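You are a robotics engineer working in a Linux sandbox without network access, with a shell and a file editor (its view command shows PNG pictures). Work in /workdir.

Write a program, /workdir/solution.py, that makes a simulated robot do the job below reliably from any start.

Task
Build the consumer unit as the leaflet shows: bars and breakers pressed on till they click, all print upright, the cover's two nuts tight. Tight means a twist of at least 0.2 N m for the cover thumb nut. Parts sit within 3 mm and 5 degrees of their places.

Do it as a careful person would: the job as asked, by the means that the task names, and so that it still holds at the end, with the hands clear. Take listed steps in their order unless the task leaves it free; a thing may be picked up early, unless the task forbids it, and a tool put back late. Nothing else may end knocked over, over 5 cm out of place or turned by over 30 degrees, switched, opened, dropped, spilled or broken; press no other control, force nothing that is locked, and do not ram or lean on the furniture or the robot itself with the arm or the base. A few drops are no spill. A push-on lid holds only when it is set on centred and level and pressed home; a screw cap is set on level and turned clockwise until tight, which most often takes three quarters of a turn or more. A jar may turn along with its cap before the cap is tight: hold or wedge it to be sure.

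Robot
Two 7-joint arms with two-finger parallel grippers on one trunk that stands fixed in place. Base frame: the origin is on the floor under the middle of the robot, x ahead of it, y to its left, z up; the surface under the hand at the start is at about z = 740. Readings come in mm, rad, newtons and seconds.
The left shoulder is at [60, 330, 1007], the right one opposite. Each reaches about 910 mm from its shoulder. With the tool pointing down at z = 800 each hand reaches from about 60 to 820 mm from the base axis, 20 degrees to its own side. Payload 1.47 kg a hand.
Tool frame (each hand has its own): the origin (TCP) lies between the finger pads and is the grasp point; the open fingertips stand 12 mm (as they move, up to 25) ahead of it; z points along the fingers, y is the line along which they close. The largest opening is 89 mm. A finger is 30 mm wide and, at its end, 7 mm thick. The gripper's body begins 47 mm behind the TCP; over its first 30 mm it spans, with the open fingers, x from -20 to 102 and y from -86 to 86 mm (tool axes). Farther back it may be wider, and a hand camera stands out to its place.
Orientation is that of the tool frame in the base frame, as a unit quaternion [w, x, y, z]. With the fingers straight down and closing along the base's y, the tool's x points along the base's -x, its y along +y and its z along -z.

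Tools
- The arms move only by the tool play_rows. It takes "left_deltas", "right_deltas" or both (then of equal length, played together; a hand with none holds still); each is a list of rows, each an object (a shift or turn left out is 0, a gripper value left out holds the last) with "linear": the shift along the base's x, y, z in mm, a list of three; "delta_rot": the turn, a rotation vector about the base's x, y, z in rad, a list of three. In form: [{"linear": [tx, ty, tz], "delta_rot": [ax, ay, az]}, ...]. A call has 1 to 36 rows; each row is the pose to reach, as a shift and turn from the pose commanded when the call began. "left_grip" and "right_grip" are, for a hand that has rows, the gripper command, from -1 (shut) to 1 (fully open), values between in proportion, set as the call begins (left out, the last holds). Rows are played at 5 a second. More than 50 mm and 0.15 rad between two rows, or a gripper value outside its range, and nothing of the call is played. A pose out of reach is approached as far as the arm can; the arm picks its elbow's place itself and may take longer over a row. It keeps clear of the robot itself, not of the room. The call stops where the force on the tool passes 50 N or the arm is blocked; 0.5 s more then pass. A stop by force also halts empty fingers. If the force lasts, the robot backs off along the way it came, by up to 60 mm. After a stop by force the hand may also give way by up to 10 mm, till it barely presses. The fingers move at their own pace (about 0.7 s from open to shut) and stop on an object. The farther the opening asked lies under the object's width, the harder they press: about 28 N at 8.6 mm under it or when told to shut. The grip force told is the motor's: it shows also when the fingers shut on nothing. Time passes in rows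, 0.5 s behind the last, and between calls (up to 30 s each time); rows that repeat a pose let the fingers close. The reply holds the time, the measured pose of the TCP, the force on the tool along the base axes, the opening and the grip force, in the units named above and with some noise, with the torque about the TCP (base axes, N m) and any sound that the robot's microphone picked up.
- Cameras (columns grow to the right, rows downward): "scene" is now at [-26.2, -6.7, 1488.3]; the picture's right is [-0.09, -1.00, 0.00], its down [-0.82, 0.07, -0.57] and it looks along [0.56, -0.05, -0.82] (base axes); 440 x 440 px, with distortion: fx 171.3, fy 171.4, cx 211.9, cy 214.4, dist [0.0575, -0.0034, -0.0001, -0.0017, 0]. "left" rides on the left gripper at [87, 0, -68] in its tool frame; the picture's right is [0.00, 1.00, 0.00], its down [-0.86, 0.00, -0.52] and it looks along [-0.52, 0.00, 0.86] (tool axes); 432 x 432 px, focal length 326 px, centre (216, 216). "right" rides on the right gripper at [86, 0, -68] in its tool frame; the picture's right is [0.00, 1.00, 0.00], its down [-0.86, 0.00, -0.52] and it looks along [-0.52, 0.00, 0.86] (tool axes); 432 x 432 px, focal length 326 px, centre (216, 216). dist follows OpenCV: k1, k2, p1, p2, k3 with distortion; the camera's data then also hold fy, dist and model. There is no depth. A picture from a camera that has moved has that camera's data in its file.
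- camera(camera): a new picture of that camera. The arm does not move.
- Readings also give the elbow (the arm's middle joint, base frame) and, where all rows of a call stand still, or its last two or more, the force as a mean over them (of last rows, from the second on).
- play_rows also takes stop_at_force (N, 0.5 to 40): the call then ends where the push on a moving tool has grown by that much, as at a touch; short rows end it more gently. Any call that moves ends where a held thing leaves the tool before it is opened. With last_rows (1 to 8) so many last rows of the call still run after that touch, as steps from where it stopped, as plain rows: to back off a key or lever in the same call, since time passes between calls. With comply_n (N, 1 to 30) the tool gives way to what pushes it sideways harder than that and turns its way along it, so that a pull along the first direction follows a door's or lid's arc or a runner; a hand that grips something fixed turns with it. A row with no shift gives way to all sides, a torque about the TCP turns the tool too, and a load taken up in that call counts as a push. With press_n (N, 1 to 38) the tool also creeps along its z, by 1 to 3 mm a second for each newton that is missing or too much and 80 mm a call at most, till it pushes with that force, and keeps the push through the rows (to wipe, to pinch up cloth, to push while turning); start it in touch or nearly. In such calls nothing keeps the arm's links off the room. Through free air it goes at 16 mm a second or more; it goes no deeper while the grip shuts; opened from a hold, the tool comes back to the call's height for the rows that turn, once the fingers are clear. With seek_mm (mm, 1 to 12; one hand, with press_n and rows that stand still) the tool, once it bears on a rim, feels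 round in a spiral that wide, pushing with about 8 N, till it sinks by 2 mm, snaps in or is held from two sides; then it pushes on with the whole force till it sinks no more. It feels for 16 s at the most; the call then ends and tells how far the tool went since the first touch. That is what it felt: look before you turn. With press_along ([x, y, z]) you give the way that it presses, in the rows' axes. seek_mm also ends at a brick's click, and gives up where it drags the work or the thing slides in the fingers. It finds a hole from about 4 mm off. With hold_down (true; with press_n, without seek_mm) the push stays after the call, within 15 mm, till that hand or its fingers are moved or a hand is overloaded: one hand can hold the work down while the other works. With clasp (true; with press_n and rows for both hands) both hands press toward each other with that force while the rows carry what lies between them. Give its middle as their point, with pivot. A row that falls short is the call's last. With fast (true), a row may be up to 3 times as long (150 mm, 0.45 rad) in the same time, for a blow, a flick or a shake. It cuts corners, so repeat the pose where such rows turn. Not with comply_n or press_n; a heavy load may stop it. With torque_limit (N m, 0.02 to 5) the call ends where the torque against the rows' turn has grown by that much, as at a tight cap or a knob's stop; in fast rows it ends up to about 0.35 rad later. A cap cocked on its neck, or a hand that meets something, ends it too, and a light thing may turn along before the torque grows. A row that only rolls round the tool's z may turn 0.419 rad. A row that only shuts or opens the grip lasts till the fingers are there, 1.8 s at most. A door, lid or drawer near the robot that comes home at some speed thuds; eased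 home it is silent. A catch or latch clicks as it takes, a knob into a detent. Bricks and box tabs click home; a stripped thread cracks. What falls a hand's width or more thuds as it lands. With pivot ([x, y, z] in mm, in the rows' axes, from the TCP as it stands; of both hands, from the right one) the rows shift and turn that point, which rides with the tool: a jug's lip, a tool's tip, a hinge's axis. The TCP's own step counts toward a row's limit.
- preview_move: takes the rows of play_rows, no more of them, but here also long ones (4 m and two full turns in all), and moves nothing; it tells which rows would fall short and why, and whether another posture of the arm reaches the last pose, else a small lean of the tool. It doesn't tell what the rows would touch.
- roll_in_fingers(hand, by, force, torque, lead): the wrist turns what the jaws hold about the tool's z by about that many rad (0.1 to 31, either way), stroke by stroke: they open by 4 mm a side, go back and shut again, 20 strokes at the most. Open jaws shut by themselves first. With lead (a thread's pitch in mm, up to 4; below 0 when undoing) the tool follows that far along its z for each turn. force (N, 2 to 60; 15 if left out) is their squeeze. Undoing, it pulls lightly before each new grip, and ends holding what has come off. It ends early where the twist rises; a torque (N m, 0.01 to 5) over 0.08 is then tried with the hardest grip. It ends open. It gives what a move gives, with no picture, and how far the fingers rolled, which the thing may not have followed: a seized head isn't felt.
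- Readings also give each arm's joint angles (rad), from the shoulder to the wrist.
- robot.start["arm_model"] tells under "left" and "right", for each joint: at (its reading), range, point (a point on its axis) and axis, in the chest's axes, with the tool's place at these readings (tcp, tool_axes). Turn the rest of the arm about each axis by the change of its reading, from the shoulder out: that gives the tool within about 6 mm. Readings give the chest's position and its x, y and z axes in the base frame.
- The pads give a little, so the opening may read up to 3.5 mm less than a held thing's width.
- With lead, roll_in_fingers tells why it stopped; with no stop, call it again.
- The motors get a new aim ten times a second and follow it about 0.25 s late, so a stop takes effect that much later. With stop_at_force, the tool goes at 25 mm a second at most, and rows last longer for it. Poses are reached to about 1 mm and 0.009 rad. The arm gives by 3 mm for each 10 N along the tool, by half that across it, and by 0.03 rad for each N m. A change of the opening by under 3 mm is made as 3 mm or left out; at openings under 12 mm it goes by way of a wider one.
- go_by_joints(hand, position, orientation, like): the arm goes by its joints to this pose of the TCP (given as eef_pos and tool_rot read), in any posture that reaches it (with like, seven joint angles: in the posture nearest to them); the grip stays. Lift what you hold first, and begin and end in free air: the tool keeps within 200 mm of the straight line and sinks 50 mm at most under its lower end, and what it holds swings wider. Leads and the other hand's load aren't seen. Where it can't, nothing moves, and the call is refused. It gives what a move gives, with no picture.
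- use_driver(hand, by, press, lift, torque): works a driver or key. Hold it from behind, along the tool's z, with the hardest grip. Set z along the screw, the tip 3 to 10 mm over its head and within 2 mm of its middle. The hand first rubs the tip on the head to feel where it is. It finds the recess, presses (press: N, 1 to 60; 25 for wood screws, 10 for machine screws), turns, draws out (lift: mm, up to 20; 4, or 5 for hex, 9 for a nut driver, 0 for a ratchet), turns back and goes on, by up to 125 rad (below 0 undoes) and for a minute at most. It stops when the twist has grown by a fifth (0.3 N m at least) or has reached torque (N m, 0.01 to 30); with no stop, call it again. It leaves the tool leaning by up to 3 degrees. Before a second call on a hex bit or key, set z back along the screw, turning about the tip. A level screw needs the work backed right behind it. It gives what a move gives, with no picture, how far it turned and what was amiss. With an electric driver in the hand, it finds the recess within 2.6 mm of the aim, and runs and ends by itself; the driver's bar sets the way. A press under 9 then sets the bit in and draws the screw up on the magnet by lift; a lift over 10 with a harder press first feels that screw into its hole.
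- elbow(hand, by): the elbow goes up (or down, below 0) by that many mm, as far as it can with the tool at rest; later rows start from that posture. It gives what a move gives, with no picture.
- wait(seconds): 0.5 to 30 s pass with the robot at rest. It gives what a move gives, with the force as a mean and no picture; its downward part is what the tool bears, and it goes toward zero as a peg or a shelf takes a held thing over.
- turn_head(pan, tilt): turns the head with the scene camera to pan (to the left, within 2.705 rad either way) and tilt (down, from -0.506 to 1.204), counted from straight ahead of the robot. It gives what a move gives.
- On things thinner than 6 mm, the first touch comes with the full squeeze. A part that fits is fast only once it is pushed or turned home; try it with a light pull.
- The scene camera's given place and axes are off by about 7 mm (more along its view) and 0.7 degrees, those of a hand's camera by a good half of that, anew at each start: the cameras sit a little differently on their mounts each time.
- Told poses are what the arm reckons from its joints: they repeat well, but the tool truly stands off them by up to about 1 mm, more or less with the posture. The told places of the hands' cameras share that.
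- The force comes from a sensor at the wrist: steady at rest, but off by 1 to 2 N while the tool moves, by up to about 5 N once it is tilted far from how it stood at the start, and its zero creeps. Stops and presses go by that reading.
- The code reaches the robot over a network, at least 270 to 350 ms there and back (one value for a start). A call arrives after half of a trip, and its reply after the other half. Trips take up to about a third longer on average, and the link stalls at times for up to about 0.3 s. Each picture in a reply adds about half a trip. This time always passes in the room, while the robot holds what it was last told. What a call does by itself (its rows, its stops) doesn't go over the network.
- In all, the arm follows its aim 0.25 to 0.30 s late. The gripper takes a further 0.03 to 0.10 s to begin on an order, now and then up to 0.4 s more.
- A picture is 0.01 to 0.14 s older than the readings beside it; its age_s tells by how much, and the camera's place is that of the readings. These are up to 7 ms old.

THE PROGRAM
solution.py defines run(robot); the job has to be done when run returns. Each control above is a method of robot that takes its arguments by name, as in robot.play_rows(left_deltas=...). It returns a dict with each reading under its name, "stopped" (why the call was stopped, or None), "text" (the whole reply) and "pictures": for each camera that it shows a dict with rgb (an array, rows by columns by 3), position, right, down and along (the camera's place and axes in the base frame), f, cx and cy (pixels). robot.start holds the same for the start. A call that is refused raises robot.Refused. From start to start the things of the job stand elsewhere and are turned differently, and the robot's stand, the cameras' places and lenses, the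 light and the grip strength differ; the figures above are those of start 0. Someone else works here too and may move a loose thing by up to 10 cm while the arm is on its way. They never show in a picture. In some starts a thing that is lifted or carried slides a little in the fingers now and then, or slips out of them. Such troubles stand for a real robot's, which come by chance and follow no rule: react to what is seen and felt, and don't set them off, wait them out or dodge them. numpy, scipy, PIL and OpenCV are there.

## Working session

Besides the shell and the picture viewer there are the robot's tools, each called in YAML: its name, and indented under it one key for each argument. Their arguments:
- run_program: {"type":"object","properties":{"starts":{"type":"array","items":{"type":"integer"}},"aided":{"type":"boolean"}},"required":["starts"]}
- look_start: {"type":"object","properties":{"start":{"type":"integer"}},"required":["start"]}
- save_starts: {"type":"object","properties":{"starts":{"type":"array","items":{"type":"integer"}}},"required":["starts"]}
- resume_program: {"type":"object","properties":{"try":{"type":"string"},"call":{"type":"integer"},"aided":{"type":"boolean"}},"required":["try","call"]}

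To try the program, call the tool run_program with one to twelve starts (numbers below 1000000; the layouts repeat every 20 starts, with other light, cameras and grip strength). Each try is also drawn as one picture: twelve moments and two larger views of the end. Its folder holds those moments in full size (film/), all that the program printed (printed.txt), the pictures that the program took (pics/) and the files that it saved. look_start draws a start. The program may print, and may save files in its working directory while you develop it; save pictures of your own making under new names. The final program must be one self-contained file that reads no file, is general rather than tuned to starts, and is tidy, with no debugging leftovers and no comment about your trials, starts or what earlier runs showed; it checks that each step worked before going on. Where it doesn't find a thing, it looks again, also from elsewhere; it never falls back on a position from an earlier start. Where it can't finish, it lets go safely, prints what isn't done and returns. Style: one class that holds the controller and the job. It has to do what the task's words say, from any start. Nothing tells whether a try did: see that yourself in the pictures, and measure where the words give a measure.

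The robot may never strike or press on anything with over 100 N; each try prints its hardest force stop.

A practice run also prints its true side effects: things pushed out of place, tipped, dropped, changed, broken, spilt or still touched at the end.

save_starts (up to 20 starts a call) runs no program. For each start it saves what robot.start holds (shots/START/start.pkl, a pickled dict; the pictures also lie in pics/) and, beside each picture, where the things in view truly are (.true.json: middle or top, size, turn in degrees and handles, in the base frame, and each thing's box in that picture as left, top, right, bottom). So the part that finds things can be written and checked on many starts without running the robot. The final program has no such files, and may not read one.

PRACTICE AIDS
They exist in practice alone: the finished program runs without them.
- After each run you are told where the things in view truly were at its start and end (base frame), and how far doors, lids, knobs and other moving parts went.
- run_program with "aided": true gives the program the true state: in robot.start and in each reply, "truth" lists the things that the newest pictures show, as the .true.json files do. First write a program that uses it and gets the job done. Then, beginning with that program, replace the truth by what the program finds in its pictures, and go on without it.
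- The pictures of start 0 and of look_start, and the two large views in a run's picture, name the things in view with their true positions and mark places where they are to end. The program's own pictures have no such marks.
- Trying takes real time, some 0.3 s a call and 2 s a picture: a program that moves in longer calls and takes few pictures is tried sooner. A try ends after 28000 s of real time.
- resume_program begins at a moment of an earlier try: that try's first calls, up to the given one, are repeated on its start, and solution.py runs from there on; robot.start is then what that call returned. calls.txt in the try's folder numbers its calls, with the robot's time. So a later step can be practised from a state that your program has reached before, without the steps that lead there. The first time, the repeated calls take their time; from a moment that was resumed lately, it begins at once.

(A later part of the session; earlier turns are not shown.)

```bash
cd /workdir; for r in runs/024*; do echo $r; grep -h "^TRIAL\|^TROUBLE\|pressed\|^END\|Traceback" $r/log.txt | sed 's/  */ /g' | cut -c1-150; done
```

```text
runs/024_start61
Traceback (most recent call last):
END sim 211 real 290 cpu 14 calls 108
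runs/024_start64
TRIAL main V 0 l w45 dF [-0. 1. -2.] at [-0. 0.5 3.3] truth [ 0.9 -0.2 5.1] tilt 1 False
TRIAL main V 1 l w80 dF [-4. -0. -2.] at [-0.6 -0.3 3.5] truth [ 1.2 -0.3 5.2] tilt 1 False
TRIAL main V 2 l w80 dF [-1. -1. -2.] at [-0.7 0.1 3.8] truth [ 1. -0.3 7.1] tilt 1 False
TRIAL main V 0 l w80 dF [-1. -1. -2.] at [-0.3 -0.2 3.4] truth [-10.3 -0.8 5.2] tilt 19 False
TRIAL main V 1 l w80 dF [-2. 1. -2.] at [-1.5 -0.2 4.4] truth [ 1.7 -0.7 6.1] tilt 2 False
TRIAL main V 2 l w80 dF [-0. -0. -2.] at [-0.3 -0.2 4.2] truth [ 1.6 -1. 6.1] tilt 2 False
 pressed 26 True height -0.216 True
TRIAL eart V 0 l w45 dF [-0. 1. -1.] at [ 0.4 -0.8 3.2] truth [ 1.2 -0.4 5.2] tilt 1 False
TRIAL eart V 1 l w80 dF [-3. 1. -1.] at [ 0.3 -0.5 4. ] truth [-0.2 -1.4 5.2] tilt 2 False
TRIAL eart V 2 l w80 dF [ 1. -1. -1.] at [-0.3 -0.2 4.4] truth [ 1.1 -0.5 6.2] tilt 1 False
TRIAL eart V 0 l w80 dF [-0. 1. -2.] at [ 0.2 -0.4 3.9] truth [ 0.4 -1.4 6.2] tilt 2 False
TRIAL eart V 1 l w80 dF [-4. -1. -1.] at [ 0.4 -0.6 4.1] truth [-9.8 -0.3 5.1] tilt 19 False
TRIAL eart V 2 l w80 dF [-4. -1. -1.] at [-0.4 -0.4 4.4] truth [ 0.6 -1. 6.1] tilt 2 False
 pressed 22 True height -0.133 False
END sim 884 real 1186 cpu 47 calls 505
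runs/024_start71
TRIAL main V 0 l w45 dF [-0. -3. -2.] at [-0.2 2.5 2.5] truth [1.6 1. 4.4] tilt 2 False
TRIAL main V 1 r w80 dF [-2. 1. -2.] at [-0.6 0.6 2.4] truth [-9.8 0.5 3.4] tilt 17 False
TRIAL main V 2 r w80 dF [-2. -0. -1.] at [-0.5 0.1 2.9] truth [ 1.6 -0. 4.4] tilt 1 False
TRIAL main V 0 r w80 dF [-0. 2. -1.] at [-0.3 -0.5 2.3] truth [-7.2 -0.5 3.4] tilt 13 False
TRIAL main V 1 r w80 dF [-2. -0. -1.] at [-1.5 -0.3 0.2] truth [-2.6 -2.5 1.4] tilt 5 False
TROUBLE advance it is stuck
TRIAL main V 2 r w80 dF [-1. 1. -2.] at [-1. -0.2 2.3] truth [ 0.6 -0. 4.5] tilt 1 False
 pressed 22 True height -0.091 False
TRIAL eart V 0 r w45 dF [-1. -0. -2.] at [-0.5 -0.8 4. ] truth [ 1.5 -0. 5.5] tilt 1 False
TRIAL eart V 1 r w80 dF [-2. 2. -2.] at [ 0. -0.5 3.9] truth [1.5 0.1 5.4] tilt 1 False
TRIAL eart V 2 r w80 dF [-2. 0. -1.] at [-0.6 -0.1 3.8] truth [ 1.4 -0.1 5.4] tilt 2 False
TRIAL eart V 0 r w80 dF [-2. -0. -2.] at [-0.2 0.1 3.5] truth [ 1.3 -0.1 5.4] tilt 1 False
TRIAL eart V 1 r w80 dF [-3. -1. -1.] at [-0.2 0.1 4.2] truth [0.3 0.2 5.5] tilt 0 False
TRIAL eart V 2 r w80 dF [-1. 2. -2.] at [-0.5 -0.8 4.7] truth [ 1.1 -0.2 5.4] tilt 1 False
 pressed 26 True height -0.638 False
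END sim 997 real 1303 cpu 62 calls 578
runs/024_start72
TRIAL main V 0 r w45 dF [-1. -0. -2.] at [-0.3 -0.7 4.5] truth [2.1 0.3 6.9] tilt 2 False
TRIAL main V 1 r w80 dF [-2. -0. -1.] at [ 0.3 -0.1 5.1] truth [2.1 0.3 6.8] tilt 1 False
TRIAL main V 2 r w80 dF [-1. -0. -2.] at [-0.7 0.1 4.7] truth [1.7 0.6 6.8] tilt 2 False
TRIAL main V 0 r w80 dF [-1. 0. -2.] at [-0.1 -0.3 5.2] truth [1.5 0.4 6.8] tilt 1 False
TRIAL main V 1 r w80 dF [-3. -0. -2.] at [-0.2 0. 4.4] truth [-10.5 0.9 4.8] tilt 21 False
TRIAL main V 2 r w80 dF [-3. -0. 0.] at [-1. 0.1 6. ] truth [2.3 0.5 6.8] tilt 3 False
 pressed 34 True height -1.035 False
TRIAL eart V 0 r w45 dF [-2. -1. -2.] at [ 0.2 -0.1 5.2] truth [-11.1 0.3 4.9] tilt 21 False
TRIAL eart V 1 r w80 dF [-2. -0. -2.] at [-0.2 0.3 3.9] truth [1.8 1.3 5.8] tilt 1 False
TRIAL eart V 2 r w80 dF [-0. -1. -1.] at [-0.3 -0.3 4.9] truth [1.2 1. 6.9] tilt 0 False
TRIAL eart V 0 r w80 dF [-1. -3. -1.] at [-0.7 0.2 4.3] truth [0.9 0.9 6.8] tilt 1 False
TRIAL eart V 1 r w80 dF [-3. -1. -1.] at [0.2 0.3 4.5] truth [2. 1.4 6.9] tilt 1 False
TRIAL eart V 2 r w80 dF [-3. 1. -1.] at [-1.2 1.3 5.1] truth [1.3 1.9 6.9] tilt 2 False
 pressed 26 True height -1.069 False
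END sim 883 real 1177 cpu 37 calls 509
runs/024_start73
TRIAL main V 0 r w45 dF [ 0. -2. -3.] at [-0.3 -0.4 2.7] truth [-6.3 -0.6 4.1] tilt 12 False
TRIAL main V 1 r w80 dF [-2. -0. -2.] at [-0.3 -0.1 3.4] truth [ 2. -0.1 5.1] tilt 2 False
TRIAL main V 2 r w80 dF [-2. 1. -2.] at [-0.6 0.2 3.8] truth [ 1.9 -0.1 5.1] tilt 1 False
TROUBLE advance it slipped out of the fingers
TRIAL main V 0 r w80 dF [-0. -2. -2.] at [-0.1 -0.3 3.2] truth [-8. -0.2 4.1] tilt 16 False
TRIAL main V 1 r w80 dF [-1. -0. -2.] at [-0.4 0. 3.8] truth [1.9 0.2 5.1] tilt 0 False
TRIAL main V 2 r w80 dF [-1. -1. -2.] at [-0.5 -0.4 2.7] truth [ 1.8 -0.8 5.1] tilt 1 False
 pressed 22 True height -0.481 True
TRIAL eart V 0 r w45 dF [-0. -2. -2.] at [ 0.6 -1.1 4.4] truth [-11.7 -0.7 5.1] tilt 20 False
TRIAL eart V 1 r w80 dF [-1. -1. -2.] at [ 0.6 -0.5 3.2] truth [-0.5 -0.9 6. ] tilt 0 False
TRIAL eart V 2 r w80 dF [-3. 2. -1.] at [ 0.3 -0.1 4.2] truth [-0.3 0.1 6.1] tilt 1 False
TRIAL eart V 0 r w80 dF [-1. -2. -2.] at [ 0.1 -0.1 4.5] truth [ 0.2 -0.8 6.1] tilt 1 False
TROUBLE advance it is stuck
TRIAL eart V 1 r w80 dF [-2. -1. -2.] at [ 0.6 -0.3 3.8] truth [1. 0.2 6. ] tilt 1 False
TRIAL eart V 2 r w80 dF [-2. -0. -2.] at [ 0.2 -0.8 4.8] truth [ 0.5 -0.8 6. ] tilt 1 False
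 pressed 26 True height -0.838 False
END sim 966 real 1272 cpu 70 calls 550
runs/024_start79
TRIAL main V 0 l w45 dF [-1. -1. -1.] at [-1. -0.3 2.6] truth [-1.9 -0.6 3.6] tilt 1 False
TRIAL main V 1 l w45 dF [-1. -1. -1.] at [-1. -0.3 2.6] truth [-2.2 -0.1 0.7] tilt 0 True
TRIAL main V 2 l w45 dF [-1. -1. -1.] at [-1. -0.3 2.6] truth [-2.2 -0.1 0.7] tilt 0 True
TRIAL main V 0 l w45 dF [-1. -1. -1.] at [-1. -0.3 2.6] truth [-2.2 -0.1 0.7] tilt 0 True
TRIAL main V 1 l w45 dF [-1. -1. -1.] at [-1. -0.3 2.6] truth [-2.2 -0.1 0.7] tilt 0 True
TRIAL main V 2 l w45 dF [-1. -1. -1.] at [-1. -0.3 2.6] truth [-2.2 -0.1 0.7] tilt 0 True
TRIAL eart V 0 r w45 dF [ 0. 0. -1.] at [-0.5 -0.3 3.8] truth [-1.3 -0.9 4.6] tilt 0 False
TRIAL eart V 1 r w80 dF [-1. -1. -1.] at [-0.3 -0.3 3.2] truth [-1.7 -0.9 4.7] tilt 1 False
TRIAL eart V 2 r w80 dF [-1. -1. -1.] at [-0.3 -0.3 3.2] truth [-2.5 -0.4 0.7] tilt 1 True
TRIAL eart V 0 r w80 dF [-1. -1. -1.] at [-0.3 -0.3 3.2] truth [-2.5 -0.4 0.7] tilt 1 True
TRIAL eart V 1 r w80 dF [-1. -1. -1.] at [-0.3 -0.3 3.2] truth [-2.5 -0.4 0.7] tilt 1 True
TRIAL eart V 2 r w80 dF [-1. -1. -1.] at [-0.3 -0.3 3.2] truth [-2.5 -0.4 0.7] tilt 1 True
END sim 538 real 692 cpu 24 calls 321
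```

```bash
cd /workdir; ls; ls src dev; cat mk.sh; wc -l src/*
```

```text
__pycache__
dev
mk.sh
pics
runs
shots
solution.py
src
start0
v
dev:
base.py
basedet.py
cal2.py
cams17.pkl
det.py
e1.py
e2.py
e3.py
e4.py
e5.py
e6.py
e7.py
ed.py
fing.py
fing2.py
hist.py
hooks.py
hooks2.py
hooks3.py
insp.py
kin.py
lay.py
lg.sh
mb.pkl
mb.py
mb2.py
mc.py
meas.py
mm.py
mont.py
off.py
postures.pkl
pr.sh
rect.py
seats.py
sh.py
t1.py
t10.py
t11.py
t12.py
t13.py
t2.py
t3.py
t4.py
t5.py
t6.py
t7.py
t8.py
t9.py
tilts.py
tr.py
vt.py

src:
p1_geometry.py
p2_models.py
p3_motion.py
p4_vision.py
p5_search.py
p6_plan.py
p7_job.py
#!/bin/sh
# mk.sh [final]: assemble solution.py from src/ (with the dev hooks unless "final")
cd /workdir
cat src/p*.py > solution.py
[ "$1" = final ] || cat dev/hooks.py >> solution.py
python -m py_compile solution.py && wc -l solution.py
   174 src/p1_geometry.py
   277 src/p2_models.py
   311 src/p3_motion.py
   258 src/p4_vision.py
   313 src/p5_search.py
   176 src/p6_plan.py
   386 src/p7_job.py
  1895 total
```

```bash
cd /workdir; cat src/p7*
```

```text
    # ------------------------------------------------------------ handling the parts

    def close_on(self, hand, name, grasp, pose, first_shot, slack):
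        """Glides from the stand-off to a grasp, feeling its way, and grips; notes how the part is held."""
        tool, opening, shape = pose @ grasp.tools[0], self.width(hand), self.shape(name)
        self.glide(hand, tool @ shift(-0.9 * STAND_OFF * Z))
        self.glide(hand, tool, stop_at_force=7, step=5)
        gripped = apart(self.tool(hand), tool)[0] < 3
        if gripped:
            self.settle(hand, tool, within=1.0)
            self.open_to(hand, 0)
            gripped = abs(self.width(hand) - grasp.widths[0] + 1) < 3
        if not gripped:
            self.open_to(hand, opening)
            self.nudge(hand, -STAND_OFF * tool[:3, 2])
            raise RuntimeError("the fingers did not get hold of it")
        shot = self.shoot(hand)
        pose = self.fit(shape, pose, [first_shot, shot], self.others(name), slack, reaches=(6, 4, 3, 2, 2))
        off = inverse(shot.tool) @ pose @ grasp.tools[0]
        pose = frame(turn(Y, turn_vector(off[:3, :3])[1]), off[:3, 3] * (1, 0, 1)) @ inverse(grasp.tools[0])
        self.held[hand] = SimpleNamespace(name=name, pose=pose, grasp=grasp, doubts=0,
                                          shape=self.traced(shape, shot.tool @ pose, shot))

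    def let_go(self, hand, gap=2.5):
        """Opens the fingers a little; gives the part's name and pose."""
        held = self.held.pop(hand)
        pose = self.tool(hand) @ held.pose
        self.open_to(hand, held.grasp.widths[0] + 2 * gap)
        return held.name, pose

    def pick(self, name):
        """Grips a part and lifts it; one that cannot be gripped where it lies is drawn aside instead."""
        plan = self.plan_pick(name)
        if not plan or len(self.missed) % 3 == 2:
            self.missed += self.missed[-1:]
            return self.drag(name)
        hand, grasp = plan
        planned, gaps = self.poses[name] @ grasp.tools, (8, 5, 2.5)
        rooms = np.array([self.finger_room(planned, grasp.widths, gap, self.solids(name), 3)[0] for gap in gaps])
        self.open_to(hand, grasp.widths[0] + 2 * gaps[np.argmax(rooms >= rooms[-1] - 0.1)])
        self.go_to(hand, self.stood_off(planned[0]), planned[0])
        shot = self.shoot(hand)
        self.recheck(shot, name)
        distance, angle = apart(self.poses[name] @ grasp.tools[0], planned[0])
        if distance > 12 or angle > 0.2 or not np.isfinite(self.hold_costs(name, grasp, self.poses[name])[0]):
            raise RuntimeError("it has to be taken in another way")
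        slack, pose = self.slack(name), self.poses.pop(name)
        self.lost[name] = pose[:3, 3]
        self.missed.append(grasp.tools[0])
        self.close_on(hand, name, grasp, pose, shot, slack)
        gripped = self.tool(hand)
        if self.nudge(hand, CARRY_HEIGHT * Z, step=5, stop_at_force=9):
            self.glide(hand, gripped, step=5, stop_at_force=9)
            self.let_go(hand)
            self.clicked.add(name)   # if it is then seen in its place, it was fast there already
            raise RuntimeError("it is stuck")
        del self.lost[name], self.missed[-1]
        self.track(hand)

    def drag(self, name):
        hand, tool, way = self.plan_drag(name)
        self.open_to(hand, 50)
        self.go_to(hand, self.stood_off(tool), tool)
        self.recheck(self.shoot(hand), name)
        self.lost[name] = self.poses.pop(name)[:3, 3]
        self.open_to(hand, 0)
        self.glide(hand, shift(-5 * Z) @ tool, stop_at_force=3, step=4)
        self.push(hand, 4, way, stop_at_force=12)
        self.nudge(hand, CARRY_HEIGHT * Z, step=15)

    def hand_over(self, giver, grasp, pose):
        taker, held = OTHER[giver], self.held[giver]
        self.open_to(taker, grasp.widths[0] + 12)
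        self.go_to(giver, pose @ inverse(held.pose))
        self.track(giver)
        tool = self.tool(giver) @ held.pose @ grasp.tools[0]
        self.go_to(taker, self.stood_off(tool), tool, make_way=False)
        shot = self.shoot(taker)
        seen, score, _ = self.measure(held.name, self.slid_poses(giver)[:20], [shot], IN_THE_AIR)
        if score < POOR_FIT:
            raise RuntimeError("it cannot be made out in the fingers")
        giver_boxes = self.tool(giver) @ gripper_boxes(self.width(giver))
        if self.finger_room(seen @ grasp.tools, grasp.widths, 6, giver_boxes)[0] < 0:
            raise RuntimeError("it has slid into the way")
        self.close_on(taker, held.name, grasp, seen, shot, IN_THE_AIR)
        self.let_go(giver, gap=5)
        self.nudge(giver, -STAND_OFF * self.tool(giver)[:3, 2])
        self.track(taker)

    def put_down(self, hand):
        """Lays the held part on bare table, to be found there anew."""
        tool = self.plan_put_down(hand) @ inverse(self.held[hand].pose)
        self.go_to(hand, shift(CARRY_HEIGHT * Z) @ tool, tool)
        self.glide(hand, shift(-10 * Z) @ tool, stop_at_force=3, step=4)
        name, pose = self.let_go(hand, gap=4)
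        self.lost[name] = pose[:3, 3]
        self.nudge(hand, CARRY_HEIGHT * Z)

    def pass_on(self, hand):
        """Takes a held part to its place, or to the other hand, or back to the table."""
        name, grasp = self.held[hand].name, self.held_grasp(hand)
        costs, meeting = self.seat_costs(hand, name, grasp)[:, 0], [np.inf]
        if name in BARS + MODULES and costs.min() > HAND_OVER_COST + 3:
            meeting = self.plan_hand_over(hand, name, grasp, np.zeros(1))
        if self.held[hand].doubts > 2:
            self.put_down(hand)
        elif meeting[0] + 1 < costs.min():
            self.hand_over(hand, *meeting[2:])
        elif np.isfinite(costs.min()):
            self.seat(hand, self.seats(name)[costs.argmin()])
        else:
            self.put_down(hand)

    # ------------------------------------------------------------ building

    def seat(self, hand, seat):
        """Lowers the held part to its place, steered by pictures of it and the base, and leaves it there."""
        held = self.held[hand]
        name, shape = held.name, self.shape(held.name)
        entry, aside = shape.entry * Z, -3 * X * (name in MODULES)

        def goal(offset=0 * Z):
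            return self.poses["base"] @ shift(offset) @ seat @ inverse(held.pose)

        def look():
            self.recheck(self.track(hand), "base")
            if not np.isfinite(self.hold_costs(name, self.held_grasp(hand), self.poses["base"] @ seat, True)[0]):
                raise RuntimeError("it has slid too far in the fingers")

        def height():
            return self.tool(hand)[2, 3] - goal()[2, 3]

        self.go_to(hand, self.over_seat(name, goal(aside)), goal())
        look()
        self.settle(hand, self.over_seat(name, goal(aside)), held.pose[:3, 3], within=1.2)
        if self.glide(hand, goal(aside + entry), stop_at_force=7, step=5):
            raise RuntimeError("it met something on its way down")
        look()
        self.settle(hand, goal(entry), held.pose[:3, 3])
        self.clicked.discard(name)
        self.glide(hand, goal(-2 * Z), stop_at_force=4, step=3)
        newtons, low_enough = (10, 6.5) if name in BARS + MODULES else (4, 2.5)
        self.push(hand, newtons, comply_n=1.5)
        for reach in (1.2, 1.8, 2.6):
            if height() > low_enough:
                self.wiggle(hand, 4, reach, 1 / max(shape.radius, 80), self.tool(hand)[:3, :3] @ held.pose[:3, 3])
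                self.push(hand, newtons, comply_n=1.5)
        down = height() < low_enough
        self.push(hand, 1, comply_n=1.5)
        if not down:
            raise RuntimeError("it does not go down to its place")
        if KINDS[name].shape == "double" and name not in self.clicked:
            self.lean(hand)
        self.let_go(hand)
        self.placed[name] = seat
        self.glide(hand, self.over_seat(name, self.tool(hand)), step=15)

    def lean(self, hand):
        """Leans a wide module on what stands beside it, since it would not keep its balance on the clip."""

    def push(self, hand, newtons, way=(0, 0, 0), **options):
        """Presses straight down with a force while the tool shifts sideways."""
        return self.nudge(hand, way, step=0.7, hold=5, press_n=newtons, press_along=[0, 0, -1], **options)

    def wiggle(self, hand, newtons, reach, twist=0.0, pivot=(0, 0, 0)):
        """Moves the tool to and fro while it presses down, so that a part goes in where it fits."""
        waves = reach * np.sin(np.outer(np.arange(1, 37) * np.pi / 18, (3, 4, 5)))
        rows = [{"linear": [x, y, 0], "delta_rot": [0, 0, twist * arc]} for x, y, arc in waves.tolist()]
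        return self.command("play_rows", **{hand + "_deltas": rows}, press_n=newtons, press_along=[0, 0, -1],
                            pivot=[float(v) for v in pivot])

    def press_till_click(self, hand, name, tool):
        """Presses harder and harder, and steers against the arm's give so that the part stays upright."""
        at_rest, drift, steered = self.force(hand), np.zeros(3), np.zeros(3)
        self.glide(hand, shift(-2 * Z) @ tool, stop_at_force=4, step=3)
        for newtons in (6, 10, 14, 18, 22, 26, 30, 34, 38):
            miss = (tool[:3, 3] - self.tool(hand)[:3, 3] + GIVE * (self.force(hand) - at_rest)) * (1, 1, 0)
            drift += 0.4 * miss * (newtons > 6)
            steered += miss + drift
            stopped = self.push(hand, newtons, miss + drift)
            if stopped or name in self.clicked:
                break
        for reach in (1.2, 2.2):
            if not stopped and name not in self.clicked:
                stopped = self.wiggle(hand, newtons, reach)
        if not stopped and name not in self.clicked:
            stopped = self.nudge(hand, 0.15 * steered - 4 * Z, step=0.5, hold=2)
        log("    pressed", newtons, name in self.clicked, "height", self.tool(hand)[2, 3] - tool[2, 3], bool(stopped))
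        for share in (2 / 3, 1 / 3, 0.05):
            if not stopped:
                stopped = self.push(hand, max(share * newtons, 1), -steered / 3)

    def inspect(self, hand, name):
        """Raises unless a part is seen to stand in its place."""
        shot = self.shoot(hand)
        self.recheck(shot, "base")
        if not self.stands(name, self.placed[name], [shot], fast=name in self.clicked and name in BARS + MODULES):
            self.clicked.discard(name)
            self.lost[name] = (self.poses["base"] @ self.placed.pop(name))[:3, 3]
            raise RuntimeError("it does not stand in its place")

    def hover(self, choices, rise, name):
        """Takes a hand over the handiest of some series of tool poses at a part, given in the base's frame."""
        plans = []
        for hand, (index, tools) in itertools.product(HANDS, enumerate(self.poses["base"] @ choices)):
            cost, postures = self.reach(hand, tools, shift(rise * Z) @ tools)
            room = clearance(tools[:, None] @ gripper_boxes(NUT_WIDTH + 6), self.obstacles("base", name)).min()
            plans.append((cost.mean() + 2 * np.ptp(postures[:, 6]) + 100 * (room < 3), hand, index))
        _, hand, index = min(plans)
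        tool = self.poses["base"] @ choices[index, 0]
        self.go_to(hand, shift(rise * Z) @ tool, tool)
        return hand, index

    def press_home(self, name):
        """Presses on a part with the shut fingers, beside its toggle, till it clicks."""
        top = KINDS[name].seat + ((0, 3, 62) if name in MODULES else (0, 0, 27))
        presses = frame(turn(Z, [0, np.pi]) @ turn(X, np.pi), top + finger_tip(0) * Z)
        rise = max(CARRY_HEIGHT - top[2], 45)
        hand, index = self.hover(presses[:, None], rise, name)
        self.open_to(hand, 50)
        self.inspect(hand, name)
        if name not in self.clicked:
            tool = self.poses["base"] @ presses[index]
            self.open_to(hand, 0)
            self.settle(hand, shift(20 * Z) @ tool, within=0.8)
            self.press_till_click(hand, name, tool)
            self.nudge(hand, rise * Z, step=15)
            self.open_to(hand, 50)
            self.inspect(hand, name)
        if name not in self.clicked:
            self.poses[name] = self.poses["base"] @ self.placed.pop(name)
            raise RuntimeError("it does not click")

    def fasten(self, name):
        """Makes a part fast that stands in its place."""
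        if name in NUTS:
            self.tighten(name)
        elif name == "cover":
            self.inspect(min(HANDS, key=lambda hand: apart(self.tool(hand), self.poses["base"])[0]), name)
        else:
            self.press_home(name)
        del self.placed[name]
        self.count_as_done(name)
        self.missed, self.unsure = [], name == MODULES[-1]

    def count_as_done(self, name, done=True):
        """Adds a part to the base's model, or takes it out again."""
        self.done = [part for part in PARTS if (done if part == name else part in self.done)]
        self.shapes["base"] = base_shape([
            (KINDS[part].paint if material == "paint" else material, shift(KINDS[part].seat) @ b)
            for part in self.done if part not in NUTS for material, b in self.shape(part).parts])

    def tighten(self, name):
        """Turns a nut down its stud in short strokes, with the fingers set off to clear the modules."""
        stud = KINDS[name].seat * (1, 1, 0) + (RIM + 9.5 + finger_tip(NUT_WIDTH)) * Z
        holds = frame(turn(Z, [0, np.pi]) @ turn(X, np.pi), stud + 10 * np.sign(stud[0]) * X)
        hand, index = self.hover(spin(Z, [0, STROKE / 2, -STROKE / 2], stud) @ holds[:, None], 50, name)
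        self.open_to(hand, NUT_WIDTH + 5)
        self.inspect(hand, name)
        middle, axis = self.poses["base"] @ holds[index], place(inverse(holds[index]), stud)

        def stroke(angle, sink, opening, **options):
            """Sets the fingers, then turns about the stud to an angle from the middle."""
            now = self.tool(hand)[:3, :3]
            swing = (angle + angle_about(Z, now[:, 1], middle[:3, 1])) * Z
            return self.nudge(hand, -sink * Z, swing, delay=3, pivot=(now @ axis).tolist(),
                              **self.grip(hand, opening), **options)

        def twist():
            lever = self.tool(hand)[:3, :3] @ axis / 1000
            return self.state[hand + "_wrist_torque"][2] - np.cross(lever, self.force(hand))[2]

        def holds_twist():
            """Turns on in small steps, and tells whether the twist at rest has passed its mark."""
            slack, most = twist(), 0.0
            for angle in STROKE / 2 - 0.04 * np.arange(1, 20):
                if most < 1.2 * TIGHT:
                    stroke(angle, 0, 0, hold=2)
                    most = max(most, twist() - slack)
            log("    twist", most)
            return most > TIGHT

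        self.settle(hand, shift(50 * Z) @ middle, within=0.8)
        if self.glide(hand, middle, stop_at_force=7, step=5):
            raise RuntimeError("the fingers met something")
        snug = tight = False
        for count in range(45):
            stroke(STROKE / 2, -0.8 * (count > 0 and not snug), NUT_WIDTH + 5, fast=True, roll=0.35)
            if snug:
                tight, snug = holds_twist(), False
            else:
                snug = bool(stroke(-STROKE / 2, 0.8, 0, torque_limit=0.8 * TIGHT, roll=0.14))
            if tight:
                break
        stroke(0, 0, NUT_WIDTH + 5)
        self.nudge(hand, 30 * Z, step=15)
        top = self.feel(hand, self.poses["base"] @ shift((finger_tip(0) - finger_tip(NUT_WIDTH) + 6.5) * Z) @ holds[index])
        log("    nut top", top - self.table, "strokes", count)
        if not tight or top > self.table + RIM + 3 + NUT_HEIGHT + 1.5:
            raise RuntimeError("it does not turn down tight")

    def feel(self, hand, tool):
        """The height at which the shut fingers touch something on their way down to a pose."""
        start = self.tool(hand)
        self.open_to(hand, 0)
        self.glide(hand, tool, stop_at_force=4, step=3)
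        height = self.tool(hand)[2, 3] - finger_tip(0)
        self.glide(hand, shift(20 * Z) @ start, step=15)
        return height

    def back_off(self):
        """Lifts the hands clear of the things on the table."""
        for hand in HANDS:
            rise = self.table + CARRY_HEIGHT - lowest(self.tool(hand) @ self.hand_boxes(hand))
            if rise > 10:
                self.nudge(hand, rise * Z, step=15)

    def next_part(self):
        return next((name for name in PARTS if name not in self.done), None)

    def advance(self):
        """Takes the next step of the job."""
        name = self.next_part()
        if not self.calibrated:
            return self.explore()
        for needed in ["base"] + [name] * (not self.held and name not in self.placed):
            if needed not in self.poses:
                self.lost.setdefault(needed, None)
        if self.lost:
            self.search()
        elif self.held:
            self.pass_on(next(iter(self.held)))
        elif self.unsure:
            self.look_over()
        elif name in self.placed:
            self.fasten(name)
        else:
            self.pick(name)

    def recover(self, troubles):
        """Gets clear after a step has failed; after several, everything is to be looked over."""
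        if len(self.held) == 2:
            self.let_go(next(iter(self.held)), gap=5)
        for held in self.held.values():
            held.doubts += 1
        self.unsure = troubles % 3 == 0 or self.unsure and bool(self.held)
        self.back_off()

    def install(self):
        """Works on the next part till it is fast; gives what went wrong if it cannot."""
        name, troubles = self.next_part(), []
        for _ in range(60):
            try:
                self.advance()
            except Exception as trouble:
                troubles.append(str(trouble))
                    self.recover(len(troubles))
            if name in self.done:
                return None
            if len(troubles) > 12 or sum("not found" in trouble for trouble in troubles) > 2:
                break
        return troubles[-1] if troubles else "it never came to its place"

    def withdraw(self):
        """Lays down whatever is still held and takes both hands away."""
        for hand in list(self.held):
            with contextlib.suppress(RuntimeError, self.robot.Refused):
                self.put_down(hand)
        for hand in HANDS:
            with contextlib.suppress(RuntimeError, self.robot.Refused):
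                self.park(hand)

    def build(self):
        trouble = None
        while self.next_part() and not trouble:
            trouble = self.install()
        self.withdraw()
        if trouble:
            left = ", ".join(name for name in PARTS if name not in self.done)
            print(f"Stopped at the {self.next_part()}: {trouble}. Not done: {left}.")


def run(robot):
    Builder(robot).build()
```

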